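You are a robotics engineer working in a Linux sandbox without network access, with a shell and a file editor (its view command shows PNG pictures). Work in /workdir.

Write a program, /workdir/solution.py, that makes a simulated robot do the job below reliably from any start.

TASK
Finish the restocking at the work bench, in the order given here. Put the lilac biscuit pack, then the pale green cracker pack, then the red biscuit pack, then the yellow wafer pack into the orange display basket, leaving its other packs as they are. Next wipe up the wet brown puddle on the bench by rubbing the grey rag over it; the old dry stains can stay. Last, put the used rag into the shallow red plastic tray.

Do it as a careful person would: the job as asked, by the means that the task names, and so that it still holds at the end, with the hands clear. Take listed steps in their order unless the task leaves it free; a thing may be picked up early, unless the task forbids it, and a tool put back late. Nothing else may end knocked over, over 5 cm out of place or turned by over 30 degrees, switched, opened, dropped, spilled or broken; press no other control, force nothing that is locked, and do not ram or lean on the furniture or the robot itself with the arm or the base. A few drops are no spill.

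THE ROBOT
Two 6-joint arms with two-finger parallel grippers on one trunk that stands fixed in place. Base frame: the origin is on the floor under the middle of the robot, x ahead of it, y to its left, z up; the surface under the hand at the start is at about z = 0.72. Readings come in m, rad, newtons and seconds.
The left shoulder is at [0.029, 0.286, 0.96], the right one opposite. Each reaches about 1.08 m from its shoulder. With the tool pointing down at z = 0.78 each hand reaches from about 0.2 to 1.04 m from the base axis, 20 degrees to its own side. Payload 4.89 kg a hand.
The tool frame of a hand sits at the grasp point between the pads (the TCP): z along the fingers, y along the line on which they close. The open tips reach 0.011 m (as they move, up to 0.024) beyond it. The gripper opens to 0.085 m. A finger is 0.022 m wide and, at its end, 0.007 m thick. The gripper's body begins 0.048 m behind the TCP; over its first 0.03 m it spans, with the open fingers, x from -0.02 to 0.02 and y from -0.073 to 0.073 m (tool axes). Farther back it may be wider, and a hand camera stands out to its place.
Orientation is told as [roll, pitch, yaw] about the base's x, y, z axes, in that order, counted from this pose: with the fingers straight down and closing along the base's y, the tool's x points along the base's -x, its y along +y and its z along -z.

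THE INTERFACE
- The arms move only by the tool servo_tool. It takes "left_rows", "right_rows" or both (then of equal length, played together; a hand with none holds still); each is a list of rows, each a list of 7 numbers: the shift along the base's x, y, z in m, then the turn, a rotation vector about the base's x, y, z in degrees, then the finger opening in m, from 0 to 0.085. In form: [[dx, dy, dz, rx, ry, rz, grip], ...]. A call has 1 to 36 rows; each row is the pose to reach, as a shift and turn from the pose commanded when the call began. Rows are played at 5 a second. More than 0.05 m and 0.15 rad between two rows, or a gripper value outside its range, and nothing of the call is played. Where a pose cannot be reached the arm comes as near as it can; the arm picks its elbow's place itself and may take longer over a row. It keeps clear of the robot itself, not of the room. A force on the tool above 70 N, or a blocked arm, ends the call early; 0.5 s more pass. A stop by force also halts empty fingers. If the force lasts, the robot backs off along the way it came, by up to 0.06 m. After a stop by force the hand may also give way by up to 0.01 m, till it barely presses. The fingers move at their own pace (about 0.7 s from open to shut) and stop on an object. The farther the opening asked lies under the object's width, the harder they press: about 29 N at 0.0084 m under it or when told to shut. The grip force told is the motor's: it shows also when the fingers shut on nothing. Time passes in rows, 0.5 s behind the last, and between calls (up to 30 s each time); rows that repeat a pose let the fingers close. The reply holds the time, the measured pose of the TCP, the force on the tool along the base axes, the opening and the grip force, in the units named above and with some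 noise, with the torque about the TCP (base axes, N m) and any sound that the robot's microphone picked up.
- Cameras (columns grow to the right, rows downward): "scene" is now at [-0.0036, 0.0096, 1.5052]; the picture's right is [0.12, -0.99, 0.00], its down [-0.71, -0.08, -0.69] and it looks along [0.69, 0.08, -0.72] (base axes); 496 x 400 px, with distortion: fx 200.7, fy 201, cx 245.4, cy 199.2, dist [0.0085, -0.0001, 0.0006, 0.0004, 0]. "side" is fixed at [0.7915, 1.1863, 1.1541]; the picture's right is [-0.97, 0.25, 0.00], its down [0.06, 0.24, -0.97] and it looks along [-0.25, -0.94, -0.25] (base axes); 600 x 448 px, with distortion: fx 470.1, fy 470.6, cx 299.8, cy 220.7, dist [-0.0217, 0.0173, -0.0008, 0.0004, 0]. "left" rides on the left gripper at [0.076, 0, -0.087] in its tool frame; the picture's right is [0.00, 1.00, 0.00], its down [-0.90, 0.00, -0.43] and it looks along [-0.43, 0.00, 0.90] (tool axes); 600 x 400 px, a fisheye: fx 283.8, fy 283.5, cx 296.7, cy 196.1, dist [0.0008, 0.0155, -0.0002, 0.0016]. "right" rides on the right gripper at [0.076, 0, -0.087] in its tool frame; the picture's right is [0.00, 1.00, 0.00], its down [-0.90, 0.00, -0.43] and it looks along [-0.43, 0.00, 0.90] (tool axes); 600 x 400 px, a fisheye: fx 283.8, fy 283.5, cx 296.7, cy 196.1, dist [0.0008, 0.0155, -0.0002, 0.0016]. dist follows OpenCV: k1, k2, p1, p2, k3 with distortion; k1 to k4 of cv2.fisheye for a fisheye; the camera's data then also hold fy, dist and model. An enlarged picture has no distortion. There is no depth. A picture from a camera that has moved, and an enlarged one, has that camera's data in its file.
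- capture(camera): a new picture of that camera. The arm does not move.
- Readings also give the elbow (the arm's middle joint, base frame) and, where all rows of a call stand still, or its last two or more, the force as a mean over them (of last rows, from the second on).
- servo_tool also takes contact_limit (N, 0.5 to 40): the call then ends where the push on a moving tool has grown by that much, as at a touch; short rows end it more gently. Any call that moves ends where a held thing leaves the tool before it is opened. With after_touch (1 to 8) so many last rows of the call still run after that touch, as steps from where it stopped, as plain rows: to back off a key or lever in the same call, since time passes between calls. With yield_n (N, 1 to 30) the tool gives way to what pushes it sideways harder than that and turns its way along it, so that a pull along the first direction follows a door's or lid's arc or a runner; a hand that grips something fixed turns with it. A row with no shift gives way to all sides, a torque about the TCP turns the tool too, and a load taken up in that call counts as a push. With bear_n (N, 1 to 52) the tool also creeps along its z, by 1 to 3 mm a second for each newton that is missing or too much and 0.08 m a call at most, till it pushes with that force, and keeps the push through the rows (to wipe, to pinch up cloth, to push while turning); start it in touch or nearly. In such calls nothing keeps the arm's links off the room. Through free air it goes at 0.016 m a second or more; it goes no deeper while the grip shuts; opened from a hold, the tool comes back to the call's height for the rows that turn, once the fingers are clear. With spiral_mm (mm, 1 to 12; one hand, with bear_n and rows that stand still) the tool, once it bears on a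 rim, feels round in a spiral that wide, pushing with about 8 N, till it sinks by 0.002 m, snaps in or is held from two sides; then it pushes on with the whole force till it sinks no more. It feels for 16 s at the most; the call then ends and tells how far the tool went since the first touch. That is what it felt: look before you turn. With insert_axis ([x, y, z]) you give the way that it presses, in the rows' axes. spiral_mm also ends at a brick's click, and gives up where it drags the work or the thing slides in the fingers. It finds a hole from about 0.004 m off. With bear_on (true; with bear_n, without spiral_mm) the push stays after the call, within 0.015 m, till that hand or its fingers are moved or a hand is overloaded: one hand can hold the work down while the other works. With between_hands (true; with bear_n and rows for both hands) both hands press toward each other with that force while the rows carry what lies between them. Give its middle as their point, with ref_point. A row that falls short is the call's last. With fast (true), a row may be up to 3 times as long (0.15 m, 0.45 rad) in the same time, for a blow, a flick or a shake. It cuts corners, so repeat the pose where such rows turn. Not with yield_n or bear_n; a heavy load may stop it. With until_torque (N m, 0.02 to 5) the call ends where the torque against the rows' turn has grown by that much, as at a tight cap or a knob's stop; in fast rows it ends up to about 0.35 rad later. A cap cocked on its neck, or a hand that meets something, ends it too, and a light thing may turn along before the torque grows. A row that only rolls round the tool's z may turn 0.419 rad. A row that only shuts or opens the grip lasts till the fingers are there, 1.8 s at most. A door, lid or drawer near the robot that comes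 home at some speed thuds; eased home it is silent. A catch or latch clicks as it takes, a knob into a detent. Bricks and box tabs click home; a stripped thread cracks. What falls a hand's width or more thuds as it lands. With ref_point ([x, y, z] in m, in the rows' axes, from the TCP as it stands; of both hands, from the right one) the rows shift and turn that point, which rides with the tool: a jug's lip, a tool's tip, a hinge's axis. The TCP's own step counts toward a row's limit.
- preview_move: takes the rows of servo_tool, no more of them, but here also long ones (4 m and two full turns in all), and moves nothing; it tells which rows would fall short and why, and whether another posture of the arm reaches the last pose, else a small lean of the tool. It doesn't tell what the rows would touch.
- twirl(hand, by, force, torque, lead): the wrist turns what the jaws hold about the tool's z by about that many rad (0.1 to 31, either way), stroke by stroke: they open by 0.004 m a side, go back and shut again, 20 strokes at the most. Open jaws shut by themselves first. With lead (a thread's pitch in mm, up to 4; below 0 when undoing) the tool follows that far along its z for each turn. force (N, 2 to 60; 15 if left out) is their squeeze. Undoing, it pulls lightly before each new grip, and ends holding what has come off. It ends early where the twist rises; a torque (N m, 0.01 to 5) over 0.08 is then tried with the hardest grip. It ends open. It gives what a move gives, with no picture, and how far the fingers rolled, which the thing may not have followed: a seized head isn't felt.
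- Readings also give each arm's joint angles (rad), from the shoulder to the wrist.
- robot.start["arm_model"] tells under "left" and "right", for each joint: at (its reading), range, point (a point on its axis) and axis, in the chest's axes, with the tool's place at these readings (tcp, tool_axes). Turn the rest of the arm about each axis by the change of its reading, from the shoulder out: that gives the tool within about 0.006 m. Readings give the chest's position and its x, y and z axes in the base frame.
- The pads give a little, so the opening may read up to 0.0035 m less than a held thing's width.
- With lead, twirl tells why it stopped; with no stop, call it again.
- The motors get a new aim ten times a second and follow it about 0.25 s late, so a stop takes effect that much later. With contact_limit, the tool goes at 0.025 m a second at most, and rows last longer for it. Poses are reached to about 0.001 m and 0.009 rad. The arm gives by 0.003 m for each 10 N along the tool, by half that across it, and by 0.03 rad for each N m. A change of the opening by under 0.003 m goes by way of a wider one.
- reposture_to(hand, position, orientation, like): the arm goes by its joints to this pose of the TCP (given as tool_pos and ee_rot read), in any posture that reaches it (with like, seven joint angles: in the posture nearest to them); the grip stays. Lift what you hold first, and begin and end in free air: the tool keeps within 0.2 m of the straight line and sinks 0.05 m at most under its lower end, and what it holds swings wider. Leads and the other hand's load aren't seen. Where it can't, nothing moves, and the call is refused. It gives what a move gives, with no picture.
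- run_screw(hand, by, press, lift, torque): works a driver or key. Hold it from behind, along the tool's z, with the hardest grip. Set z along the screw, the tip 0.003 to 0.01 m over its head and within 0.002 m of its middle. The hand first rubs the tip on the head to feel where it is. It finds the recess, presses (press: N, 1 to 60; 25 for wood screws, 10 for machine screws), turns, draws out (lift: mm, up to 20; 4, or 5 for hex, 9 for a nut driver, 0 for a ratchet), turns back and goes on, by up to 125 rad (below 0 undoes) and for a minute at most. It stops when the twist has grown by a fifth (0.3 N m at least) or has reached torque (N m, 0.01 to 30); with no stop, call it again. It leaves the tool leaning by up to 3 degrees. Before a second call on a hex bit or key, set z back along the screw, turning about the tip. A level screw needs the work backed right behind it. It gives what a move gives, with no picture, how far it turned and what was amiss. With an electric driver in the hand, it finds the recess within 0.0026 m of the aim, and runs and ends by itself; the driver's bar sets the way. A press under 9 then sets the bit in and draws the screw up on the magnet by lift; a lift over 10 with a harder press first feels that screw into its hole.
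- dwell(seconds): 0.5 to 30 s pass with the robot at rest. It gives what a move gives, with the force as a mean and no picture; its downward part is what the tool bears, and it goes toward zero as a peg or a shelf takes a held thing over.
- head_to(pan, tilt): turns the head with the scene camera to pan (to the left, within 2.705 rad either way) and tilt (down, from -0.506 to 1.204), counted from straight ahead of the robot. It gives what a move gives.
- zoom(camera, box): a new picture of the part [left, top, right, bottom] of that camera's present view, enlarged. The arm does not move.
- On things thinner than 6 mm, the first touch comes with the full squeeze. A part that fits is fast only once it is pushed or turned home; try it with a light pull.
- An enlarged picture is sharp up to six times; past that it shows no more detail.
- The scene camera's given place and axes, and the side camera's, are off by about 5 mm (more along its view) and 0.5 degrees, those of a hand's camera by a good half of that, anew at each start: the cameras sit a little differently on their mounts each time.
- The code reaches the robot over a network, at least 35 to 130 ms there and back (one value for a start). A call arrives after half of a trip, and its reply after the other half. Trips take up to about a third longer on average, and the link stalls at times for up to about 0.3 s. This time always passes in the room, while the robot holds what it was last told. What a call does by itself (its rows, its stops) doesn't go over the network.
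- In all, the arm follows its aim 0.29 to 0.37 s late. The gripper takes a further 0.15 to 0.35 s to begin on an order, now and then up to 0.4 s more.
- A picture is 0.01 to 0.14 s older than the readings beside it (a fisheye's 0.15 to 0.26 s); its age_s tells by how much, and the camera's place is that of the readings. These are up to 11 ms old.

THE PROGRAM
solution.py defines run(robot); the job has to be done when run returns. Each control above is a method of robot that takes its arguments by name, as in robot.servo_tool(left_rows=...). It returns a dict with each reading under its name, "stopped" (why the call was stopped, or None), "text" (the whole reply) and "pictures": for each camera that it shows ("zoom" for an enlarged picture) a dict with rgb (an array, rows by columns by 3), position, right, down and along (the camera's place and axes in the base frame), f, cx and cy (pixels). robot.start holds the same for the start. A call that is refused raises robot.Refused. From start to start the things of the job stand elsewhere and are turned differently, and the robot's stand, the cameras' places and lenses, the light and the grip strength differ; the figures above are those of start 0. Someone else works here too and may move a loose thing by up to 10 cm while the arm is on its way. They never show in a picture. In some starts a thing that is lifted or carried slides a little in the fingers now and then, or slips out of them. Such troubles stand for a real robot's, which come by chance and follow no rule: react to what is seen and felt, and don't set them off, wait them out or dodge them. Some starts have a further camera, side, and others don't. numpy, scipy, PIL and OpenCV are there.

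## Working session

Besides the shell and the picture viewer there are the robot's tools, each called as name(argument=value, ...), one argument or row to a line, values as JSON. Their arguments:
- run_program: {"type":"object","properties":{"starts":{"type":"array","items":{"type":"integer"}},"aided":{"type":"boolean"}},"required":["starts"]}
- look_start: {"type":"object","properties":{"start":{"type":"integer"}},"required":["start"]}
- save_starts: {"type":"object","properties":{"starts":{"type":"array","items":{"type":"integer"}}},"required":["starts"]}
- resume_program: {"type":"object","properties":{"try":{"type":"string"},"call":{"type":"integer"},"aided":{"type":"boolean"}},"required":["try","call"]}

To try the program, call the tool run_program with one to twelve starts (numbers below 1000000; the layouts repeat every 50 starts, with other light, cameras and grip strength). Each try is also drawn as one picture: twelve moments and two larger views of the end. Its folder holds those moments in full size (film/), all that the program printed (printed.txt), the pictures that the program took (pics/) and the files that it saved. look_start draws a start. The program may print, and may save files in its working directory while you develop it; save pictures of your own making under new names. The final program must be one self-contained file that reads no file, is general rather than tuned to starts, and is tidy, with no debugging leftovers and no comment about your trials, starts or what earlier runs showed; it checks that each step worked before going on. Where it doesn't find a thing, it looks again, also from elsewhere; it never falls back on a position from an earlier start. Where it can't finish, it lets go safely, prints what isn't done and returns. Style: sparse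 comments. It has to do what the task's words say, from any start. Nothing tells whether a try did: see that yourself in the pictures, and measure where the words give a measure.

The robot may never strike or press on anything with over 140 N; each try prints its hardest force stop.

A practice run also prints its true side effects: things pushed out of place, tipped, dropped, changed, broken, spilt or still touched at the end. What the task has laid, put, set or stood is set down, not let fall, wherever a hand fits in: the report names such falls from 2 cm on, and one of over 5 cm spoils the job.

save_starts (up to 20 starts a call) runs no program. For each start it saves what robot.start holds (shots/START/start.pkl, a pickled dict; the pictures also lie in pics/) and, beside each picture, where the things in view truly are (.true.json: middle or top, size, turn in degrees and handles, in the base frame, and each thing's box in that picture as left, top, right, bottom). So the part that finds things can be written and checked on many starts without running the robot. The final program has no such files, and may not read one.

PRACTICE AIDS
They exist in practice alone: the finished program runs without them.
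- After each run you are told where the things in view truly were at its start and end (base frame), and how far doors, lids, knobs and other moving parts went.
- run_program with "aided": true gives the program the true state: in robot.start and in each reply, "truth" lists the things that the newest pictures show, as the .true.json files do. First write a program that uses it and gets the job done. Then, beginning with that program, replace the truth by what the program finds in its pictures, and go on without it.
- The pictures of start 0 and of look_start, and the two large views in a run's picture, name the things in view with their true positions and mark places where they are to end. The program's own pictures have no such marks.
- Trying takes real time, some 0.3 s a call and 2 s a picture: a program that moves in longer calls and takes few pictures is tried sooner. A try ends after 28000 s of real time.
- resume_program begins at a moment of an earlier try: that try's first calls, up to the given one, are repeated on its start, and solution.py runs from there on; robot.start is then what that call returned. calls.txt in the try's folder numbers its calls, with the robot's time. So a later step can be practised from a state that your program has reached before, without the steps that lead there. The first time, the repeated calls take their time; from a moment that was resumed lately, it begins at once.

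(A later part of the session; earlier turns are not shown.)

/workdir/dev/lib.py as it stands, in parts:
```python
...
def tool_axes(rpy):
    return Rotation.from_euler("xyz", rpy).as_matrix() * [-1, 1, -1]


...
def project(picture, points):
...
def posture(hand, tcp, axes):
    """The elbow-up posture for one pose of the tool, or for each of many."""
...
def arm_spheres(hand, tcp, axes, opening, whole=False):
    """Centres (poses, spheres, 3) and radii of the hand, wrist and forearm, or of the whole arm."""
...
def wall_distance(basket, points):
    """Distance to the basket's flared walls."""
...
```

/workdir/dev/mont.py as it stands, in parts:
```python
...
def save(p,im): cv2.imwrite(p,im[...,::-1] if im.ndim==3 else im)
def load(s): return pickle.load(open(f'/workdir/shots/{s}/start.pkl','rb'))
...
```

```bash
cd /workdir/dev && sed -n 1,360p p3_job.py
```

```text
# ---------------------------------------------------------------- moving and looking

class Unfinished(Exception):
    """A step of the job could not be done."""


class Blocked(Unfinished):
    """An arm did not get where it was sent."""


class Lost(Exception):
    """What the hand held is no longer in it."""


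class Body:
    """Motion to absolute poses, and pictures as views."""

    def __init__(self, robot):
        self.robot = robot
        self.readings = dict(robot.start)
        self.grips = dict.fromkeys(SIDE, OPEN)
        self.least_width = dict.fromkeys(SIDE, 0.0)
        self.mounts = {hand: [] for hand in SIDE}
        self.whites = {}
        self.bench = np.zeros(WORKSPACE.shape, bool)

    def tcp(self, hand):
        return np.array(self.readings[hand + "_tool_pos"])

    def rpy(self, hand):
        return np.array(self.readings[hand + "_ee_rot"])

    def width(self, hand):
        return self.readings[hand + "_gripper_width"]

    def play(self, hand, shifts, **options):
        """One servo call; tells whether it ran to its end."""
        rows = [[*map(float, shift), self.grips[hand]] for shift in shifts]
        self.readings.update(self.robot.servo_tool(**{hand + "_rows": rows}, **options))
        if self.width(hand) < self.least_width[hand] != 0:
            raise Lost
        return not self.readings["stopped"]

    def grip(self, hand, opening):
        self.grips[hand], self.least_width[hand] = float(opening), 0.0
        self.play(hand, np.zeros((2, 6)))
        return self.width(hand)

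    def hold(self, hand, least_width):
        """From now on, fingers that close to less than this have lost their load."""
        self.least_width[hand] = least_width

    def shifts(self, hand, points, rpys):
        turns = Rotation.from_euler("xyz", rpys) * Rotation.from_euler("xyz", self.rpy(hand)).inv()
        return np.hstack([points - self.tcp(hand), turns.as_rotvec(degrees=True)])

    def reaches(self, hand, point, rpy):
        row = [*map(float, self.shifts(hand, point, rpy)), self.grips[hand]]
        return "fall short" not in self.robot.preview_move(**{hand + "_rows": [row]})["text"]

    def path(self, hand, stops, pace):
        """Poses, a row apart, that ease the wrist through stops and turn it the way its last joint allows."""
        points = np.array([self.tcp(hand), *(point for point, _ in stops)], float)
        rpys = np.array([self.rpy(hand), *(rpy for _, rpy in stops)], float)
        arm = posture(hand, points, tool_axes(rpys))
        rpys[:, 2] = arm.heading + arm.roll + wrap(rpys[:, 2] - arm.heading - arm.roll)
        corners = np.hstack([arm.wrist, rpys])

        def tcps(states):
            return states[:, :3] + HAND_LENGTH * tool_axes(states[:, 3:])[..., 2]

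        states = [corners[0]] * 2
        for a, b in zip(corners, corners[1:]):
            length = 20 * np.linalg.norm(np.diff(tcps(np.linspace(a, b, 21)), axis=0), axis=1).max()
            steps = max(length / pace, np.abs(b - a)[3:].sum() / 0.135, 1)
            states.extend(np.linspace(a, b, int(np.ceil(steps)) + 1)[1:])
        states = np.array(states + [corners[-1]] * 3)
        states = (states[:-2] + states[1:-1] + states[2:]) / 3
        return tcps(states), states[:, 3:]

    def move(self, hand, stops, pace):
        """Tells whether the last of the stops was reached."""
        points, rpys = self.path(hand, stops, pace)
        while len(points):
            count = np.cumprod(np.abs(rpys[:36] - rpys[0]).sum(1) < 2.8).sum()
            played = self.play(hand, self.shifts(hand, points[:count], rpys[:count]))
            left = self.shifts(hand, points[count - 1], rpys[count - 1])
            if not played or np.linalg.norm(left[:3]) > 0.009 or np.linalg.norm(left[3:]) > 3:
                return False
            # The next call starts with the pose just reached, which keeps its first row short.
            points, rpys = (part[count - (count < len(part)):] for part in (points, rpys))
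        return True

    def follow(self, hand, route, pace=0.04):
        """Follow the stops that route() gives, asking for them anew if the arm is held up."""
        for _ in range(3):
            if self.move(hand, route(), pace):
                return
            self.play(hand, np.zeros((3, 6)))
            pace = min(pace, 0.02)
        raise Blocked(f"the {hand} arm did not reach {np.round(route()[-1][0], 2)}")

    def go(self, hand, point, rpy=None, pace=0.04):
        stops = [(point, self.rpy(hand) if rpy is None else rpy)]
        self.follow(hand, lambda: stops, pace)

    def above(self, hand, z):
        return within_reach(hand, at_height(self.tcp(hand), z), self.rpy(hand))

    def rise(self, hand, z, pace=0.04):
        if self.tcp(hand)[2] < z - 0.01:
            self.go(hand, self.above(hand, z), pace=pace)

    def travel(self, hand, point, rpy):
        """Go to a pose by way of a height that clears everything on the bench."""
        def route():
            shift, stops = self.shifts(hand, point, rpy), []
            near = 0.04 if min(point[2], self.tcp(hand)[2]) > CARRY_Z else 0.01
            if np.linalg.norm(shift[:2]) > near or np.linalg.norm(shift[3:]) > 5:
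                if self.tcp(hand)[2] < TRAVEL_Z - 0.02:
                    stops.append((self.above(hand, TRAVEL_Z), self.rpy(hand)))
                if point[2] < TRAVEL_Z - 0.03:
                    stops.append((within_reach(hand, at_height(point, TRAVEL_Z), rpy), rpy))
            return stops + [(point, rpy)]

        if (np.abs(self.shifts(hand, point, rpy)) > [0.005] * 3 + [1.5] * 3).any():
            self.follow(hand, route)

    def feel(self, hand, point, force):
        """Creep toward a point; tells whether something was touched on the way."""
        way = point - self.tcp(hand)
        steps = int(np.clip(np.linalg.norm(way) / 0.004, 2, 36))
        shifts = np.linspace(0, 1, steps + 1)[1:, None] * np.append(way, [0, 0, 0])
        return not self.play(hand, shifts, contact_limit=force)

    def view(self, camera, picture):
        view = View(dict(picture), robot_spheres(self.readings), self.whites.get(camera), self.bench)
        self.whites.setdefault(camera, view.white)
        if camera in SIDE:
            axes, mounts = tool_axes(self.rpy(camera)), self.mounts[camera]
            if self.width(camera) > OPEN - 0.002 and len(mounts) < 7:
                offset, fit = mount_error(view, self.tcp(camera), axes, self.width(camera))
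                if fit > 0.55:
                    mounts.append(offset)
            if mounts:
                view.picture["position"] = picture["position"] + axes @ np.median(mounts, 0)
        return view

    def look(self, camera):
        return self.view(camera, self.robot.capture(camera=camera)["pictures"][camera])

    def look_from_head(self, point, radius):
        """An enlarged picture of the surroundings of a point."""
        x, y, z = point - np.asarray(self.robot.start["pictures"]["scene"]["position"])
        tilt = min(np.arctan2(-z, np.hypot(x, y)), 1.15)
        reply = self.robot.head_to(pan=float(np.arctan2(y, x)), tilt=float(tilt))
        self.readings.update(reply)
        picture = self.robot.capture(camera="scene")["pictures"]["scene"]
        size = np.array(picture["rgb"].shape[1::-1])
        half = size * np.clip(picture["f"] * radius / np.linalg.norm([x, y, z]) / size[1], 0.09, 0.45)
        middle = project(picture, point).clip(half, size - half)
        box = [int(v) for v in (*(middle - half), *(middle + half))]
        return self.view("scene", self.robot.zoom(camera="scene", box=box)["pictures"]["zoom"])


def other(hand):
    return "right" if hand == "left" else "left"


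def nearer_hand(point):
    return "left" if point[1] > 0 else "right"


def within_reach(hand, point, rpy):
    """The point, shifted to or from the shoulder until the hand can be there."""
    point, axes = np.array(point, float), tool_axes(rpy)
    for _ in range(100):
        stretch = posture(hand, point, axes).stretch
        if 0.2 < stretch < STRETCH_RANGE[1]:
            break
        point[:2] += np.sign(0.5 - stretch) * 0.005 * unit((point - shoulder(hand))[:2])
    return point


def easy_yaw(hand, point, yaw):
    """Of two opposite yaws, the one nearer the middle of the wrist's range."""
    heading = posture(hand, at_height(point, BENCH_Z), tool_axes([0, 0, 0])).heading
    return heading + wrap(yaw - heading, np.pi)


# ---------------------------------------------------------------- the job

TRAVEL_Z = RIM_Z + 0.08
SURVEY_Z = BENCH_Z + 0.35
SURVEY_SPOTS = ((0.45, 0.25), (0.45, -0.3), (0.75, 0.35), (0.75, -0.35), (0.6, -0.01), (0.6, -0.6))
HOVER = 0.055
RUB_FORCE = 8
SLIDE_FORCE = 3


class Job:
    def __init__(self, robot):
        self.body, self.scene = Body(robot), Scene()
        self.tray = self.rag = self.puddle = None
        self.taken_from = {}
        self.todo = [f"put the {kind.name} into the basket" for kind in PACKS]
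        self.todo += ["wipe up the puddle", "put the rag into the tray"]

    def run(self):
        self.survey()
        for kind in PACKS:
            self.restock(kind)
            self.todo.pop(0)
        for step in (self.wipe, self.stow_rag):
            step()
            self.todo.pop(0)

    def park(self, hand):
        self.body.travel(hand, np.array([0.47, 0.56 * SIDE[hand], SURVEY_Z]), [0, 0, 0])

    def travel(self, hand, point, rpy):
        self.park(other(hand))
        self.body.travel(hand, point, rpy)

    def look_at(self, hand, point, z=SURVEY_Z):
        rpy = [0, 0.15, 0.5 * easy_yaw(hand, point, 0)]
        self.travel(hand, within_reach(hand, at_height(point, z), rpy), rpy)
        return self.body.look(hand)

    def more_views(self, near=None):
        """Views from one place after another, for finding something; both hands must be empty."""
        if near is not None:
            yield self.look_at(nearer_hand(near), near, TRAVEL_Z + 0.04)
        for hand in SIDE:
            self.park(hand)
        yield self.body.look_from_head(np.array([0.58, 0.0, BENCH_Z]), 0.6)
        for spot in SURVEY_SPOTS:
            yield self.look_at(nearer_hand(spot), spot)

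    def search(self, name, finder, near=None):
        for view in self.more_views(near):
            found = finder(view)
            if found is not None:
                return found
        raise Unfinished(f"the {name} was not found")

    def on_bench(self, view, kind, least):
        def elsewhere(pose):
            on_tray = self.tray is not None and outline_distance(TRAY, self.tray, pose) < 0.01
            return self.scene.in_basket(pose) or on_tray and kind.colour in TRAY.colour \
                or WORKSPACE.read(self.scene.clutter, pose[None])[0] < -0.01

        return find_on_bench(view, kind, least, elsewhere)

    def see_pack(self, view, kind):
        """A pack's outline in a close view of where it was last seen, or None."""
        scene = self.scene
        if scene.in_basket(scene.packs[kind].pose):
            return find_in_basket(view, kind, scene.basket)
        return self.on_bench(view, kind, 0.45)

    def see_tray(self, view, least=0.4):
        found = find_on_bench(view, TRAY, least)
        if found is not None:
            self.tray = found.pose
        return found is not None

    # -- first look

    def survey(self):
        body, scene = self.body, self.scene
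        pictures = body.robot.start["pictures"]
        views = [body.view(camera, pictures[camera]) for camera in (*SIDE, "scene") if camera in pictures]
        for hand in SIDE:
            self.park(hand)
        views[2:] = [body.look("right"), body.look_from_head(np.array([0.68, 0.0, BENCH_Z]), 0.55)]
        body.bench = WORKSPACE.hull(np.any([view.bare for view in views], 0))
        scene.basket = find_basket(views)
        if scene.basket is None:
            scene.basket = self.search("basket", lambda view: find_basket([view, views[-1]]))
        self.map_basket()

        def first(finder):
            return next((found for found in map(finder, views) if found is not None), None)

        any(self.see_tray(view, 0.6) for view in views)
        packs = {kind: first(lambda view: self.on_bench(view, kind, 0.75)) for kind in PACKS}
        scene.packs = {kind: found for kind, found in packs.items() if found is not None}
        self.puddle, self.rag = first(find_puddle), first(find_rag)
        bare = np.any([view.bare for view in views], 0)
        basket = (np.abs(to_local(scene.basket, WORKSPACE.xy)) < [0.25, 0.21]).all(-1)
        clutter = np.any([find_clutter(view) for view in views], 0) & ~bare & ~basket
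        scene.clutter = WORKSPACE.distance(WORKSPACE.opened(clutter, 0.02))

    def basket_views(self, hands, nearest_first=False):
        """Views into the basket from above, each of which has corrected its pose."""
        body = self.body
        for hand in hands:
            above = at_height(self.scene.basket, RIM_Z + 0.16)
            heading = posture(hand, above, tool_axes([0, 0, 0])).heading
            rolls = [-SIDE[hand] * roll for roll in (2.8, 0.1, 1.6)]
            if nearest_first:
                now = posture(hand, body.tcp(hand), tool_axes(body.rpy(hand))).roll
                rolls = sorted((-2.8, 0, 2.8), key=lambda roll: abs(roll - now))
            for roll in rolls:
                rpy = [0, 0.2 if abs(roll) > 1 else -0.2, heading + roll]
                self.travel(hand, within_reach(hand, above, rpy), rpy)
                view = body.look(hand)
                if self.track_basket(view):
                    yield view

    def map_basket(self):
        """Fit the basket from above and see where its own packs stand."""
        scene = self.scene
        stock, known = np.ones(BASKET_FLOOR.shape, bool), np.zeros(BASKET_FLOOR.shape, bool)
        middle = (np.abs(BASKET_FLOOR.xy) < [0.15, 0.11]).all(-1)
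        hand = nearer_hand(scene.basket)
        for view in self.basket_views((hand, other(hand))):
            found, seen = find_stock(view, scene.basket)
            stock, known = stock & found, known | seen
            if known[middle].mean() > 0.97:
                break
        if known[middle].mean() < 0.7:
            raise Unfinished("the inside of the basket could not be seen")
        scene.stock = BASKET_FLOOR.distance(stock) - 0.003

    def track_basket(self, view):
        pose, fit = refine_basket(view, self.scene.basket)
        if fit < 0.7:
            rough = find_basket([view])
            starts = [self.scene.basket + np.pi * UP] + ([] if rough is None else [rough])
            better = max((refine_basket(view, start) for start in starts), key=lambda found: found[1])
            pose, fit = better if better[1] > fit + 0.1 else (pose, fit)
        if fit > 0.55:
            self.scene.basket = pose
        return fit > 0.55

    # -- packs

    def restock(self, kind):
        body, scene = self.body, self.scene
        scene.refused.clear()
        for _ in range(12):
            if kind not in scene.packs:
                scene.packs[kind] = self.locate(kind)
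            plan = max((scene.plan(hand, kind) for hand in SIDE), key=lambda p: p.score)
            try:
                if max(room[0] for room, _ in scene.pick_options(plan.hand, kind, plan.grip)) > 0.003:
                    grip = self.pick(kind, plan)
                    if grip is not None and self.lay(kind, plan, grip):
                        return
                elif not self.slide_pack(kind):
                    break
            except Lost:
                body.grip(plan.hand, kind.width)
            except Blocked:
                scene.refused.append((plan.hand, tool_axes(body.rpy(plan.hand))))
                scene.blocked.append(plan.spot)
```

```bash
cd /workdir/dev && sed -n 361,700p p3_job.py; cat p9_debug.py; cat build.sh ed.py lg.sh sm.sh
```

```text
            self.put_back(plan.hand)
        pose, base = (scene.packs.pop(kind, None) or self.locate(kind))[:2]
        if not scene.in_basket(pose):
            raise Unfinished(f"the {kind.name} could not be brought into the basket")
        print(f"The {kind.name} fell into the basket and could not be taken up again to be set down.")
        scene.laid[kind] = at_height(to_local(scene.basket, pose), pose[2] - scene.basket[2]), base + kind.height

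    def locate(self, kind):
        """Find a pack anew, on the bench or in the basket."""
        into_basket = self.basket_views((nearer_hand(self.scene.basket),))
        for count, view in enumerate(self.more_views()):
            found = self.on_bench(view, kind, 0.45)
            if found is None and count % 2 == 0:
                view = next(into_basket, None)
                found = view and find_in_basket(view, kind, self.scene.basket)
            if found is not None:
                return found
        raise Unfinished(f"the {kind.name} was not found")

    def pick(self, kind, plan):
        """Take up a pack; gives the grip as it came out, or None to plan again."""
        body, scene, hand, grip = self.body, self.scene, plan.hand, plan.grip
        roll = posture(hand, plan.place, tool_axes(plan.rpy)).roll

        def ease(option):
            room, pose = option
            tcp, rpy = self.grasp(kind, grip, pose[2])
            return room[0] - 0.001 * abs(posture(hand, tcp, tool_axes(rpy)).roll - roll)

        yaw = max(scene.pick_options(hand, kind, grip), key=ease)[1][2]
        aim, aim_rpy = self.grasp(kind, grip, yaw)
        body.grips[hand] = approach_opening(kind)
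        self.travel(hand, aim + HOVER * UP, aim_rpy)
        if not self.sight(hand, kind):
            return None
        tcp, rpy = self.grasp(kind, grip, yaw)
        if np.linalg.norm(tcp - aim) > 0.02 or abs(wrap(rpy[2] - aim_rpy[2])) > 0.15:
            return None
        if not body.reaches(hand, tcp, rpy):
            raise Blocked(f"the {kind.name} is out of reach")
        body.go(hand, tcp + 0.02 * UP, rpy)
        touched = body.feel(hand, tcp, 4)
        if not self.sight(hand, kind):
            return None
        off = to_local([*self.grasp(kind, grip, yaw)[0][:2], rpy[2]], body.tcp(hand))
        if (np.abs(off) > [0.012, 0.008]).any():
            return None
        if touched:
            # The tips swing down as they close.
            swing = tip_reach(kind.width) - tip_reach(approach_opening(kind))
            body.go(hand, body.tcp(hand) + swing * UP)
        if abs(body.grip(hand, 0) - kind.width) > 0.006:
            body.grip(hand, approach_opening(kind))
            return None
        body.hold(hand, kind.width - 0.012)
        self.taken_from[hand] = body.tcp(hand), body.rpy(hand)
        del scene.packs[kind]
        return Grip(grip.lean, grip.shift + off[0])

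    def grasp(self, kind, grip, yaw):
        """TCP and orientation for gripping a pack where it was last seen, from the end nearest a yaw."""
        (x, y, seen_yaw), base = self.scene.packs[kind][:2]
        tcp, rotation = lying_pose(kind, grip, np.array([x, y, yaw + wrap(seen_yaw - yaw, np.pi)]), base)
        return tcp, rotation.as_euler("xyz")

    def sight(self, hand, kind):
        """Update a pack's pose from the hand's camera; tells whether it is still there."""
        found = self.scene.packs[kind] = self.see_pack(self.body.look(hand), kind)
        if found is None:
            del self.scene.packs[kind]
        return found is not None

    def slide_pack(self, kind):
        """Draw a hemmed-in pack into the open with the finger tips; tells whether they can get at it."""
        body, scene = self.body, self.scene
        slide = scene.way_out(kind, body.bench)
        room, hand, tcp, rpy = scene.press_pose(kind, slide)
        if room < 0:
            return False
        before = scene.packs[kind]
        self.body.rise(hand, TRAVEL_Z)
        body.grips[hand] = 0.0
        self.travel(hand, tcp + HOVER * UP, rpy)
        if self.sight(hand, kind):
            error = at_height(scene.packs[kind].pose - before.pose, 0)
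            if np.linalg.norm(error) > 0.015:
                return True
            tcp = tcp + error
        if body.feel(hand, tcp - 0.02 * UP, 3):
            steps = np.clip(np.arange(-2, 18) / 16, 0, 1)
            body.play(hand, np.outer(steps, [*slide, 0, 0, 0]), bear_n=SLIDE_FORCE)
        body.rise(hand, tcp[2] + 0.1, pace=0.02)
        scene.packs[kind] = before
        scene.refused.clear()
        self.sight(hand, kind)
        body.rise(hand, TRAVEL_Z)
        return True

    def lay(self, kind, plan, grip):
        """Carry a held pack to the basket and set it down; tells whether it then lies there."""
        body, scene, hand = self.body, self.scene, plan.hand
        for attempt in range(6):
            self.travel(hand, plan.entry, plan.rpy)
            view = body.look(hand)
            seen = grip_in_hand(view, kind, grip, body.tcp(hand), body.rpy(hand))
            grip = seen or grip
            if attempt < 3 and (basket_has_moved(view, scene.basket) and self.basket_shift(hand) > 0.006
                                or abs(grip.shift - plan.grip.shift) > 0.008):
                plan = scene.plan(hand, kind, grip)
                continue
            if plan.clearance < 0:
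                break
            self.travel(hand, plan.entry, plan.rpy)
            if seen and not scene.blocked:
                body.go(hand, plan.place + 0.025 * unit(plan.entry - plan.place), pace=0.03)
            excess = self.lower(hand, plan)
            if excess < min(0.016 + 0.008 * len(scene.blocked), 0.035):
                body.grip(hand, kind.width + RELEASE_GAP)
                scene.laid[kind] = plan.spot, plan.top + max(excess, 0)
                scene.blocked.clear()
                body.go(hand, plan.entry, pace=0.025)
                return self.check_laid(hand, kind)
            scene.blocked.append(plan.spot)
            body.go(hand, plan.entry, pace=0.025)
            if len(scene.blocked) == 1:
                self.basket_shift(hand)
            plan = scene.plan(hand, kind, grip)
        return False

    def lower(self, hand, plan):
        """Go down into the basket until the pack rests; tells how much higher than planned that is."""
        body = self.body
        for force in (2.5, 3.5, 3.5):
            before = body.tcp(hand)[2]
            body.feel(hand, plan.place - 0.012 * UP, force)
            excess = body.tcp(hand)[2] - plan.place[2]
            if excess < 0.006 or before - body.tcp(hand)[2] < 0.002:
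                break
        return excess

    def basket_shift(self, hand):
        """Look at the basket again, and tell how far it was from where it was thought to be."""
        before = self.scene.basket
        next(self.basket_views((hand,), nearest_first=True), None)
        return np.linalg.norm((self.scene.basket - before) * [1, 1, 0.1])

    def check_laid(self, hand, kind):
        """A pack counts as laid if it shows in the basket, or at least nowhere on the bench."""
        scene, view = self.scene, self.body.look(hand)
        spot, top = scene.laid[kind]
        pose = at_height(to_world(scene.basket, spot[:2]), spot[2] + scene.basket[2])
        if shows_at(view, kind, pose, top) or find_in_basket(view, kind, scene.basket):
            return True
        found = self.on_bench(next(self.more_views()), kind, 0.5)
        if found is not None:
            scene.packs[kind] = found
            del scene.laid[kind]
        return found is None

    # -- rag

    def take_rag(self, hand):
        body = self.body
        for attempt in range(6):
            near = None if self.rag is None else self.rag[1]
            self.rag = self.search("rag", lambda view: find_rag(view, self.tray), near)
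            pinch = self.rag[1]
            rpy = [0, 0, easy_yaw(hand, pinch, attempt * 0.8)]
            body.grips[hand] = OPEN
            self.travel(hand, at_height(pinch, BENCH_Z + 0.14), rpy)
            again = find_rag(body.look(hand), self.tray)
            if again is None or np.linalg.norm((again[1] - pinch)[:2]) > 0.035:
                self.rag = again
                continue
            body.go(hand, at_height(pinch, BENCH_Z + 0.07))
            body.feel(hand, at_height(pinch, BENCH_Z + 0.025), 6)
            body.grips[hand] = 0.0
            body.play(hand, np.outer([0, 0, 0.3, 0.6, 1, 1, 1], [0, 0, 0.005, 0, 0, 0]))
            if body.width(hand) > 0.005:
                body.hold(hand, 0.0012)
                self.taken_from[hand] = body.tcp(hand), body.rpy(hand)
                return
            body.grip(hand, OPEN)
        raise Unfinished("the rag could not be picked up")

    def with_rag(self, hand, action):
        """Do something with the rag in hand, picking it up again whenever it is lost."""
        for _ in range(5):
            try:
                if not self.body.least_width[hand]:
                    self.take_rag(hand)
                return action()
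            except Lost:
                self.rag = None, self.body.tcp(hand)
                self.body.grip(hand, OPEN)
        raise Unfinished("the rag keeps slipping out of the hand")

    def wipe(self):
        body, hand = self.body, "left"
        near = None if self.puddle is None else self.puddle.mean(0)
        wet = self.puddle = self.search("puddle", find_puddle, near)
        patch = Grid(wet.mean(0), np.ptp(wet, axis=0) / 2 + 0.09, 0.0015)
        puddle = np.zeros(patch.shape, bool)
        puddle[tuple(((wet - patch.origin) / patch.cell).round().astype(int).T)] = True
        from_puddle = patch.distance(puddle)
        middle = at_height(wet.mean(0), BENCH_Z)
        self.park(hand)
        tint, _ = brown_tint(body.look_from_head(middle, 0.17), patch)
        stains = patch.grown(patch.large((tint > 0.018) & (from_puddle > 0.025), 3e-5), 0.015)
        watched = (from_puddle < 0.06) & ~stains

        for _ in range(4):
            self.with_rag(hand, lambda: self.rub(hand, wet))
            tint, seen = brown_tint(body.look_from_head(middle, 0.17), patch)
            film = patch.large((tint > 0.022) & seen & watched, 3e-5) | puddle & ~seen
            if not film.any():
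                return
            wet = patch.xy[film]
        if patch.area(film) > 0.05 * patch.area(from_puddle < 0.002):
            raise Unfinished("a wet film still shows where the puddle was")

    def rub(self, hand, wet):
        """Rub to and fro over wet points, keeping off the tray, then lift the rag out of the view."""
        body = self.body
        body.rise(hand, TRAVEL_Z)
        middle = wet.mean(0)
        self.see_tray(body.look_from_head(at_height(middle if self.tray is None else self.tray, BENCH_Z), 0.3))
        away = np.array([0.0, -SIDE[hand]])
        if self.tray is not None:
            away = tray_push(self.tray, middle[None])[1][0]
        frame = np.array([*middle, np.arctan2(away[1], away[0]) - np.pi / 2])
        local = to_local(frame, wet)
        low, high = local.min(0) - [0.025, 0.008], local.max(0) + [0.025, 0.008]
        lanes = np.linspace(high[1], low[1], int((high[1] - low[1]) / 0.018) + 2)
        lanes = np.append(lanes, (lanes[:0:-1] + lanes[-2::-1]) / 2)
        stroke = np.linspace(low[0], high[0], int((high[0] - low[0]) / 0.02) + 2)
        path = to_world(frame, [(x, y) for i, y in enumerate([*lanes, high[1]]) for x in stroke[::(-1) ** i]])
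        if self.tray is not None:
            gap, outward = tray_push(self.tray, path)
            path += np.clip(0.04 - gap, 0, 0.04)[:, None] * outward

        self.travel(hand, at_height(path[0], TRAVEL_Z), [0, 0, easy_yaw(hand, middle, frame[2])])
        body.go(hand, at_height(path[0], BENCH_Z + 0.065), pace=0.025)
        body.feel(hand, at_height(path[0], BENCH_Z + 0.02), 5)
        for part in np.array_split(path, len(path) // 34 + 1):
            shifts = np.pad(part - body.tcp(hand)[:2], ((1, 1), (0, 4)))
            shifts[-1] = shifts[-2]
            if not body.play(hand, shifts, bear_n=RUB_FORCE):
                break
        body.rise(hand, TRAVEL_Z, pace=0.03)
        body.go(hand, at_height(self.puddle.mean(0) + [0.08, 0.25 * SIDE[hand]], TRAVEL_Z))

    def stow_rag(self):
        body, hand = self.body, "left"
        for _ in range(4):
            self.with_rag(hand, lambda: self.lay_rag(hand))
            view = body.look(hand)
            self.see_tray(view)
            self.rag = find_rag(view, self.tray) or self.search(
                "rag", lambda other_view: find_rag(other_view, self.tray), self.tray)
            inside = (outline_distance(TRAY, self.tray, self.rag[0]) < 0).mean()
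            if inside > 0.93:
                return
        if inside < 0.75:
            raise Unfinished("the rag hangs out of the tray")

    def tray_views(self, hand):
        """Views in which to look for the tray while one hand holds the rag."""
        body = self.body
        yield body.look(hand)
        yield body.look_from_head(at_height(body.tcp(hand), BENCH_Z), 0.35)
        yield from self.more_views()

    def lay_rag(self, hand):
        body = self.body
        body.rise(hand, TRAVEL_Z)
        for _ in range(4):
            aim = self.tray
            if aim is not None:
                self.travel(hand, at_height(aim, TRAVEL_Z), [0, 0, easy_yaw(hand, aim, aim[2])])
            if not any(self.see_tray(view) for view in self.tray_views(hand)):
                raise Unfinished("the tray was not found")
            if aim is not None and np.linalg.norm((self.tray - aim)[:2]) < 0.03:
                break
        body.go(hand, at_height(self.tray, BENCH_Z + 0.19), [0, 0, easy_yaw(hand, self.tray, self.tray[2])])
        body.go(hand, at_height(self.tray, BENCH_Z + 0.075), pace=0.015)
        body.feel(hand, at_height(self.tray, BENCH_Z + 0.033), 3)
        body.grip(hand, min(OPEN, body.width(hand) + 0.04))
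        body.rise(hand, BENCH_Z + 0.13, pace=0.015)
        body.grips[hand] = OPEN
        body.rise(hand, TRAVEL_Z + 0.03)

    # -- giving up

    def put_back(self, hand):
        """Set what a hand still holds down where it was taken from."""
        body = self.body
        if body.least_width[hand]:
            tcp, rpy = self.taken_from[hand]
            with suppress(Lost):
                self.travel(hand, tcp + 0.05 * UP, rpy)
                body.feel(hand, tcp, 4)
            body.grip(hand, min(OPEN, max(body.width(hand) + 0.01, 0.05)))
        body.rise(hand, TRAVEL_Z - 0.02, pace=0.025)

    def let_go(self):
        for step in (self.put_back, self.park):
            for hand in SIDE:
                with suppress(Unfinished, Lost, self.body.robot.Refused):
                    step(hand)


def run(robot):
    job = Job(robot)
    try:
        job.run()
    except (Unfinished, robot.Refused) as problem:
        print(f"Stopped: {problem}. Not done: {'; '.join(job.todo)}.")
    finally:
        job.let_go()


# ---- debug harness (practice only)
import pickle, time, traceback
_LOG=open('log.txt','w'); _V=[]; _J={}
def _fmt(x):
    if isinstance(x,Kind): return x.colour
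    if isinstance(x,Plan): return 'Plan(%s lean%.0f sh%.0f spot%s rpy%s place%s clr%.0f sc%.0f)'%(x.hand,np.degrees(x.grip.lean),x.grip.shift*1000,_fmt(x.spot),_fmt(x.rpy),_fmt(x.place),x.clearance*1000,x.score*1000)
    if isinstance(x,View): return 'V%d'%getattr(x,'n',-1)
    if isinstance(x,np.ndarray): return '['+' '.join('%.3f'%v for v in x.ravel())+']' if x.size<8 else 'arr%s'%(x.shape,)
    if isinstance(x,(float,np.floating)): return '%.4f'%x
    if isinstance(x,(list,tuple)): return '('+','.join(_fmt(v) for v in x)+')'
    if isinstance(x,(str,bool,int,np.bool_)) or x is None: return str(x)
    return '.'
def _say(*a):
    print('%6.1f'%_J['j'].body.readings['clock'] if _J else '',*a,file=_LOG,flush=True)
def _trace(owner,name):
    f=owner[name] if isinstance(owner,dict) else getattr(owner,name)
    def g(*a,**k):
        try: r=f(*a,**k)
        except Exception as e:
            _say(name,_fmt(a),'RAISED',repr(e)); raise
        _say(name,_fmt(a),'->',_fmt(r)); return r
    if isinstance(owner,dict): owner[name]=g
    else: setattr(owner,name,g)
for _n in 'find_on_bench shows_at find_basket refine_basket find_in_basket find_puddle find_rag grip_in_hand basket_has_moved'.split():
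    if _n in globals(): _trace(globals(),_n)
for _c,_ns in ((Scene,'plan way_out press_pose'),(Job,'pick lay lower locate take_rag rub lay_rag slide_pack basket_shift wipe stow_rag survey let_go nudge_pack'),(Body,'')):
    for _n in _ns.split():
        if hasattr(_c,_n): _trace(_c,_n)
_fo=fit_outline
def fit_outline(view,l,kind,seeds,base):
    r=_fo(view,l,kind,seeds,base)
    if base==0: _say('inhand',_fmt(r))
    return r
_play=Body.play
def _p(self,hand,shifts,**o):
    goal=self.tcp(hand)+shifts[-1][:3]
    try: return _play(self,hand,shifts,**o)
    finally:
        r=self.readings; ex=[l[:130] for l in r['text'].split('\n') if not l.startswith(('left','right','clock','chest','head'))]
        if np.linalg.norm(goal-self.tcp(hand))>0.012 and not r['stopped'] and not o: ex=[r['text'].replace('\n',' | ')]
        _say('  play',hand,len(shifts),o or '',_fmt(self.tcp(hand)),_fmt(self.rpy(hand)),'err%.0f'%(1000*np.linalg.norm(goal-self.tcp(hand))),'F',r[hand+'_ft_force'],'w',self.width(hand),r[hand+'_finger_force'],*ex)
Body.play=_p
_view=Body.view
def _v(self,camera,picture):
    v=_view(self,camera,picture); v.n=len(_V)
    _V.append((dict(v.picture),{k:x for k,x in self.readings.items() if k.startswith(('left','right','clock','truth'))},camera)); return v
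Body.view=_v
_init=Job.__init__
def _i(self,robot):
    _init(self,robot); _J['j']=self
Job.__init__=_i
_run=run
def run(robot):
    t=time.process_time()
    try: _run(robot)
    finally:
        j=_J['j']; _say('cpu',time.process_time()-t,'todo',j.todo)
        pickle.dump(_V,open('views.pkl','wb')); pickle.dump((j.scene.basket,j.scene.stock,j.scene.clutter<0),open('scene.pkl','wb'))
cd /workdir/dev; cat p1_vision.py p2_plan.py p3_job.py > lib.py
if [ "$1" = final ]; then cp lib.py ../solution.py; else cat lib.py p9_debug.py $2 > ../solution.py; fi
python3 -c "import lib"
def sub(path, old, new):
    s=open(path).read()
    assert s.count(old)==1, (s.count(old), old[:80])
    open(path,'w').write(s.replace(old,new))
def between(path, a, b, new):
    s=open(path).read()
    assert s.count(a)==1, (s.count(a), a)
    i=s.index(a); j=s.index(b,i+1) if b else len(s)
    open(path,'w').write(s[:i]+new+s[j:])
V,P,J,D='p1_vision.py','p2_plan.py','p3_job.py','p9_debug.py'
# usage: lg.sh run from to
awk -v a=$2 -v b=$3 '$1>=a && $1<=b' /workdir/runs/$1/log.txt | sed 's/(\.,/(/; s/stopped in row/STOP/; s/(left hand): //; s/(right hand): //; s/the force on the tool changed by as much as was asked/touch/; s/; the commanded.*//' | sed 's/Plan([^)]*),\?\(.*->\|.*RAISED\)/P\1/' | cut -c1-${4:-210}
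# summary of anomalies in a batch
for d in /workdir/runs/$1_*; do r=$(basename $d); echo "== $r"; sh /workdir/dev/lg.sh $r 8 5000 ${2:-150} | sed 's/Plan([^)]*)/P/' | grep "None$\|False$\|RAISED\|moved.*True\|thud\|left the\|slide_pack\|basket_shift\|lower.*-> 0.0[1-9]\|clock:" | grep -v "has_moved.*False\|survey\|let_go\|take_rag.*None\|rub (.*None\|wipe (\|_rag (left) -> None\|stow_rag (.) -> None"; done
```

```bash
cd /workdir && grep -l "leant" runs/*/log.txt runs/*/printed.txt 2>/dev/null; sh dev/lg.sh 010_start2 120 150 330; echo; grep -n "leant" runs/010_start3/log.txt | cut -c1-400; ls runs | tail -30; cat dev/vw.py dev/mv.py
```

```text
runs/010_start2/log.txt
runs/010_start3/log.txt
 123.8   play left 28  [0.953 0.055 0.955] [0.136 -0.428 -0.052] err2 F [0.1, 0.0, -0.2] w 0.0557 29.3
 123.8 inhand ([0.001 -0.001 -0.004],0,0.7105,1.9689)
 123.8 grip_in_hand (V16,red,(-0.3436,-0.0031),[0.953 0.055 0.955],[0.136 -0.428 -0.052]) -> (-0.3436,-0.0038)
 123.8 basket_has_moved (V16,[0.960 -0.084 1.573]) -> False
 133.2   play left 36 {'contact_limit': 2.5} [0.982 0.041 0.764] [0.131 -0.447 -0.051] err19 F [-0.7, 0.9, -0.6] w 0.0557 29.4 the left forearm leant on something, up to 57 N hardest press of base, trunk or arm so far: 57 N
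 135.2   play left 4 {'contact_limit': 3.5} [0.987 0.045 0.770] [0.122 -0.476 -0.040] err26 F [-1.6, -0.6, -1.1] w 0.0557 29.6 the left forearm leant on something, up to 126 N hardest press of base, trunk or arm so far: 126 N stops so far: 1 STOP 4 the arm was blocked (forearm on something outside)
 135.2 lower (left,P) -> 0.0123
 136.7   play left 2  [0.987 0.046 0.769] [0.120 -0.473 -0.040] err2 F [-0.1, -1.0, -0.1] w 0.0623 0.0 the left forearm leant on something, up to 18 N hardest press of base, trunk or arm so far: 126 N stops so far: 1
 139.6   play left 11  [0.953 0.054 0.951] [0.122 -0.467 -0.040] err4 F [0.2, 0.3, 0.2] w 0.0623 0.1 the left forearm leant on something, up to 14 N hardest press of base, trunk or arm so far: 126 N stops so far: 1
 139.6 shows_at (V17,red,[0.991 0.046 -0.006],0.7513) -> True
 139.6 lay (red,P(-0.3436,-0.0031)) -> True
 139.6 plan (left,yellow) -> Plan(left lean-23 sh-2 spot[0.042 -0.006 -2.139] rpy[0.007 -0.401 -0.569] place[0.957 -0.037 0.776] clr22 sc-2)
 139.6 plan (right,yellow) -> Plan(right lean-11 sh-0 spot[0.039 0.005 -1.240] rpy[0.000 -0.203 0.332] place[0.951 -0.046 0.775] clr22 sc1)
 148.5   play left 21  [0.470 0.560 1.069] [0.000 -0.004 0.005] err1 F [0.1, 0.1, 0.0] w 0.0623 0.1 hardest press of base, trunk or arm so far: 126 N stops so far: 1

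90: 139.2   play left 9 {'contact_limit': 2.5} [0.976 0.041 0.762] [0.141 -0.431 -0.042] err18 F [0.1, 0.2, -0.9] w 0.0543 25.6 the left forearm leant on something, up to 59 N hardest press of base, trunk or arm so far: 59 N
92: 140.7   play left 2  [0.976 0.041 0.762] [0.145 -0.433 -0.042] err1 F [-0.2, 0.0, -0.1] w 0.0629 0.1 the left forearm leant on something, up to 60 N hardest press of base, trunk or arm so far: 60 N
93: 143.7   play left 11  [0.950 0.053 0.935] [0.151 -0.414 -0.045] err20 F [0.1, 0.0, 0.5] w 0.0622 0.0 clock: 143.7 | left_tool_pos: [0.9504, 0.0528, 0.9347] | left_ee_rot: [0.151, -0.414, -0.045] | left_ft_force: [0.1, 0.0, 0.5] | left_ft_torque: [0.03, -0.04, 0.03] | left_gripper_width: 0.0622 | left_finger_force: 0.0 | left_joint angles: [0.314, 1.173, 0.0, 0.414, 1.948, 1.824, 0.255] | left_
003_start0
004_start0
005_start0
006_start0
007_start1
007_start17
007_start2
007_start29
007_start34
007_start5
008_start0
008_start1
009_start0
009_start17
009_start2
009_start3
009_start4
009_start5
010_start2
010_start29
010_start3
010_start34
010_start6
010_start7
010_start8
010_start9
import sys,pickle,numpy as np,cv2
from lib import *
from PIL import Image
def views(run):
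    out=[]
    for p,r,c in pickle.load(open(f'/workdir/runs/{run}/views.pkl','rb')): out.append((p,r,c))
    return out
def mk(v):
    p,r,c=v; return View(dict(p),robot_spheres(r))
def allviews(run):
    V=views(run); W={}; out=[]; bench=False
    for n,(p,r,c) in enumerate(V):
        v=View(dict(p),robot_spheres(r),W.get(c),bench); W.setdefault(c,v.white); v.r=r; v.cam=c; out.append(v)
        if n==4: bench=WORKSPACE.hull(np.any([x.bare for x in out],0))
    return out
def sheet(ims,names,path,cols=3,w=600):
    o=[]
    for im,n in zip(ims,names):
        im=np.ascontiguousarray(im); h=int(w*2/3)
        s=min(w/im.shape[1],h/im.shape[0]); im=cv2.resize(im,None,fx=s,fy=s,interpolation=cv2.INTER_AREA if s<1 else cv2.INTER_CUBIC)
        t=np.zeros((h,w,3),np.uint8); t[:im.shape[0],:im.shape[1]]=im[:h,:w]
        cv2.putText(t,str(n),(5,20),0,0.6,(255,0,255),2); o.append(t)
    while len(o)%cols: o.append(o[0]*0)
    Image.fromarray(np.vstack([np.hstack(o[i:i+cols]) for i in range(0,len(o),cols)])).save(path)
if __name__=='__main__':
    V=views(sys.argv[1]); ns=[int(a) for a in sys.argv[2:]] or range(len(V))
    sheet([V[n][0]['rgb'] for n in ns],ns,'/tmp/v.png',cols=min(len(ns),3 if len(ns)<10 else 5),w=600 if len(ns)<10 else 380)
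from vw import *
ims=[];names=[]
for a in sys.argv[1:]:
    r,ns=a.split(':'); V=views(r.replace('s','_start'))
    for n in ns.split(','): ims.append(V[int(n)][0]['rgb']); names.append(r+':'+n)
sheet(ims,names,'/tmp/v.png',cols=min(len(ims),3 if len(ims)<7 else 4),w=600 if len(ims)<7 else 450)
```

```bash
cd /workdir && python3 -c "
import pickle,json
s=pickle.load(open('shots/0/start.pkl','rb'))
print(json.dumps(s['arm_model']['left'],default=lambda x:x.tolist(),indent=0).replace('\n',' '))
"; ls runs/010_start2 runs/010_start2/film; ls runs/010_start2/pics | head -30
```

```text
{ "at": [ 0.22637, 0.05742, 0.0, 1.5427, 1.59994, 1.5708, 0.22637 ], "range": [ [ -2.96706, 2.96706 ], [ -1.65806, 1.95477 ], [ 0.0, 0.0 ], [ 0.03491, 2.86234 ], [ -1.15192, 4.76475 ], [ -2.96706, 2.96706 ], [ -3.05433, 3.05433 ] ], "point": [ [ 0.06, 0.42, 0.0 ], [ 0.029, 0.2855, 0.0 ], [ 0.029, 0.2855, 0.0 ], [ 0.0822, 0.4077, 0.4243 ], [ 0.464, 0.3198, 0.4128 ], [ 0.4355, 0.196, 0.4128 ], [ 0.533, 0.1736, 0.3128 ] ], "axis": [ [ 0.0, 0.0, -1.0 ], [ 0.2244, 0.9745, 0.0 ], [ 0.0, 0.0, 0.0 ], [ 0.2244, 0.9745, 0.0 ], [ -0.2244, -0.9745, 0.0 ], [ 0.9745, -0.2244, 0.0 ], [ 0.0, 0.0, 1.0 ] ], "slides": [ false, false, false, false, false, false, false ], "tcp": [ 0.533, 0.1736, 0.1708 ], "tool_axes": [ [ -1.0, 0.0, 0.0 ], [ 0.0, 1.0, 0.0 ], [ 0.0, 0.0, -1.0 ] ] }
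runs/010_start2:
calls.txt
film
film.png
log.txt
pics
printed.txt
scene.pkl
solution.py
views.pkl

runs/010_start2/film:
00_0s.png
01_16s.png
02_41s.png
03_66s.png
04_88s.png
05_111s.png
06_124s.png
07_157s.png
08_192s.png
09_211s.png
10_253s.png
11_275s.png
000_left.json
000_left.png
000_right.json
000_right.png
000_scene.json
000_scene.png
000_side.json
000_side.png
004_right.json
004_right.png
006_scene.json
006_scene.png
007_zoom.json
007_zoom.png
011_right.json
011_right.png
015_right.json
015_right.png
020_right.json
020_right.png
024_right.json
024_right.png
030_right.json
030_right.png
033_right.json
033_right.png
037_right.json
037_right.png
042_right.json
042_right.png
```

```bash
cd /workdir/dev && cat > t9.py <<'E'
from lib import *
import pickle
s=pickle.load(open('/workdir/shots/2/start.pkl','rb'))
def show(hand,tcp,rpy,basket):
    tcp=np.array([tcp]);ax=tool_axes([rpy]);a=posture(hand,tcp,ax)
    print('--',tcp,rpy)
    for n in ('wrist','knuckle','forearm_end','elbow'):
        p=getattr(a,n); print(n,p.round(3),'wall',wall_distance(basket,p).round(4))
    for nm,(p,q) in dict(kn=(a.knuckle-0.05*a.across,a.forearm_end+0.06*a.across),fa=(a.forearm_end,a.elbow)).items():
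        pts=np.linspace(p[0],q[0],25); print(nm,(wall_distance(basket,pts)*1000).round(0))
b=np.array([0.96,-0.082,np.pi/2])
show('left',[0.982,0.041,0.764],[0.131,-0.447,-0.051],b)
show('left',[0.987,0.045,0.770],[0.122,-0.476,-0.040],b)
show('left',[0.987,0.046,0.769],[0.120,-0.473,-0.040],b)
show('left',[0.976,0.041,0.762],[0.141,-0.431,-0.042],b)
E
python3 t9.py; cd ..; sh dev/lg.sh 010_start3 120 145 250; grep -i basket runs/010_start3/printed.txt | head; python3 -c "
import json
for s in (2,3):
  for t in json.load(open(f'/workdir/shots/{s}/pics/000_scene.true.json')) :
    print(t)
" | cut -c1-300 | head -40
```

```text
-- [[0.982 0.041 0.764]] [0.131, -0.447, -0.051]
wrist [[0.877 0.015 0.98 ]] wall [0.129]
knuckle [[0.789 0.043 0.941]] wall [0.0572]
forearm_end [[0.831 0.171 0.941]] wall [0.0608]
elbow [[0.462 0.29  1.003]] wall [0.3766]
kn [57. 57. 57. 57. 57. 57. 57. 57. 58. 58. 59. 59. 58. 57. 57. 57. 57. 58.
 60. 64. 69. 75. 82. 89. 96.]
fa [ 61.  66.  72.  79.  89.  99. 110. 123. 136. 149. 163. 177. 192. 206.
 221. 236. 252. 267. 283. 298. 314. 329. 345. 361. 377.]
-- [[0.987 0.045 0.77 ]] [0.122, -0.476, -0.04]
wrist [[0.876 0.02  0.983]] wall [0.1308]
knuckle [[0.789 0.047 0.942]] wall [0.0577]
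forearm_end [[0.83  0.175 0.942]] wall [0.0629]
elbow [[0.462 0.292 1.011]] wall [0.3802]
kn [ 58.  58.  58.  58.  58.  58.  58.  58.  58.  59.  59.  58.  58.  58.
  58.  58.  58.  60.  63.  67.  72.  79.  85.  93. 101.]
fa [ 63.  68.  75.  83.  92. 103. 114. 127. 140. 153. 167. 181. 196. 210.
 225. 240. 256. 271. 286. 302. 317. 333. 349. 364. 380.]
-- [[0.987 0.046 0.769]] [0.12, -0.473, -0.04]
wrist [[0.876 0.021 0.983]] wall [0.1307]
knuckle [[0.79  0.049 0.941]] wall [0.0572]
forearm_end [[0.83  0.177 0.941]] wall [0.0631]
elbow [[0.462 0.293 1.011]] wall [0.3805]
kn [ 57.  57.  57.  57.  57.  57.  57.  57.  58.  58.  58.  58.  57.  57.
  57.  57.  58.  59.  63.  67.  73.  79.  86.  94. 101.]
fa [ 63.  68.  75.  83.  93. 103. 115. 127. 140. 154. 167. 182. 196. 211.
 226. 241. 256. 271. 287. 302. 318. 333. 349. 365. 380.]
-- [[0.976 0.041 0.762]] [0.141, -0.431, -0.042]
wrist [[0.875 0.011 0.98 ]] wall [0.127]
knuckle [[0.786 0.04  0.943]] wall [0.0585]
forearm_end [[0.828 0.168 0.943]] wall [0.0611]
elbow [[0.461 0.288 1.009]] wall [0.3786]
kn [59. 59. 59. 59. 59. 59. 59. 59. 59. 59. 60. 60. 59. 59. 59. 59. 59. 59.
 61. 64. 69. 74. 80. 87. 95.]
fa [ 61.  66.  72.  80.  89. 100. 111. 124. 137. 150. 164. 179. 193. 208.
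 223. 238. 253. 269. 284. 300. 316. 331. 347. 363. 379.]
 122.9   play left 28  [0.678 -0.156 0.801] [0.000 -0.351 -0.857] err3 F [0.4, -0.5, -0.3] w 0.0773 0.1
 122.9 find_on_bench (V18,yellow,0.4500,.) -> ([0.693 -0.171 2.289],0.7200,0.9988,2.4425)
 125.1   play left 4  [0.686 -0.156 0.763] [0.000 -0.351 -0.857] err4 F [0.0, 0.0, -0.3] w 0.0773 0.1
 126.7   play left 4 {'contact_limit': 4} [0.682 -0.160 0.745] [0.002 -0.351 -0.857] err2 F [0.3, 0.3, -0.9] w 0.0773 0.1
 126.7 find_on_bench (V19,yellow,0.4500,.) -> ([0.692 -0.170 2.292],0.7200,0.8298,2.1153)
 129.2   play left 2  [0.682 -0.160 0.745] [0.002 -0.351 -0.857] err0 F [-0.3, -0.7, -1.0] w 0.0543 24.4
 129.2 pick (yellow,P) -> (-0.3516,-0.0066)
 133.8   play left 19  [0.955 0.052 0.955] [0.148 -0.412 -0.045] err2 F [0.3, -0.5, 0.8] w 0.0543 24.5
 133.8 inhand ([-0.002 -0.000 0.020],0,0.5217,1.3181)
 133.8 grip_in_hand (V20,yellow,(-0.3516,-0.0066),[0.955 0.052 0.955],[0.148 -0.412 -0.045]) -> (-0.3516,-0.0042)
 133.8 basket_has_moved (V20,[0.964 -0.085 1.564]) -> False
 136.6   play left 9  [0.967 0.044 0.782] [0.148 -0.412 -0.045] err3 F [-0.4, -0.4, -0.1] w 0.0543 24.9
 139.2   play left 9 {'contact_limit': 2.5} [0.976 0.041 0.762] [0.141 -0.431 -0.042] err18 F [0.1, 0.2, -0.9] w 0.0543 25.6 the left forearm leant on something, up to 59 N hardest press of base, trunk or arm so far: 59 N
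 139.2 lower (left,P) -> 0.0052
 140.7   play left 2  [0.976 0.041 0.762] [0.145 -0.433 -0.042] err1 F [-0.2, 0.0, -0.1] w 0.0629 0.1 the left forearm leant on something, up to 60 N hardest press of base, trunk or arm so far: 60 N
 143.7   play left 11  [0.950 0.053 0.935] [0.151 -0.414 -0.045] err20 F [0.1, 0.0, 0.5] w 0.0622 0.0 clock: 143.7 | left_tool_pos: [0.9504, 0.0528, 0.9347] | left_ee_rot: [0.151, -0.414, -0.045] | left_ft_force: [0.1, 0.0, 0.5] | left_ft_torque: [0.
 145.0   play left 3  [0.950 0.053 0.935] [0.151 -0.414 -0.045] err0 F [-0.1, -0.2, -0.1] w 0.0622 0.1 hardest press of base, trunk or arm so far: 60 N
time_s
things
time_s
things
```

View /workdir/runs/010_start2/film/06_124s.png

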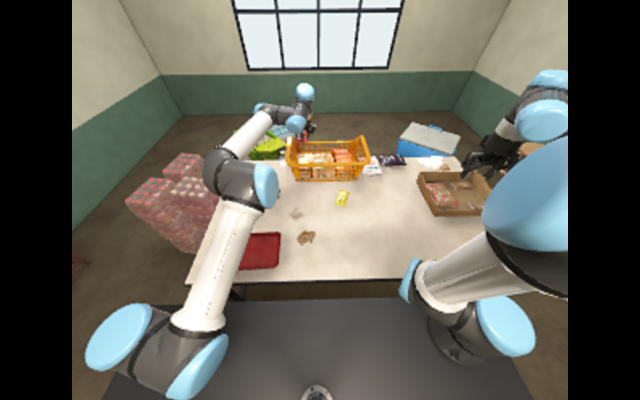

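```bash
cd /workdir/dev && cat > t9.py <<'E'
from lib import *
import pickle
from PIL import Image
ims=[]
for st in (0,2,5):
    s=pickle.load(open(f'/workdir/shots/{st}/start.pkl','rb'))
    p=s['pictures']['side']; K=4
    im=cv2.resize(p['rgb'],None,fx=K,fy=K,interpolation=cv2.INTER_CUBIC)
    hand='left' if p['position'][1]>0 else 'right'
    tcp=np.array([s[hand+'_tool_pos']]);ax=tool_axes([s[hand+'_ee_rot']])
    c,r=arm_spheres(hand,tcp,ax,0.085); c=c[0]
    for q,rr in zip(c,r):
        if rr<0.03: continue
        uv=project(p,q); d=(q-p['position'])@p['along']
        cv2.circle(im,tuple(int(x) for x in (uv+0.5)*K),int(rr/d*p['f']*K),(255,0,255),1)
    u,v=(project(p,posture(hand,tcp,ax).knuckle[0])*K).astype(int)
    print(u/K,v/K)
    im=np.pad(im,((400,400),(400,400),(0,0)))
    ims.append(im[max(v,0)+150:max(v,0)+750,u+100:u+700])
Image.fromarray(np.hstack(ims)).save('/tmp/v.png')
E
python3 t9.py
```

```text
345.5 -9.75
289.25 -20.5
344.5 -5.5
```

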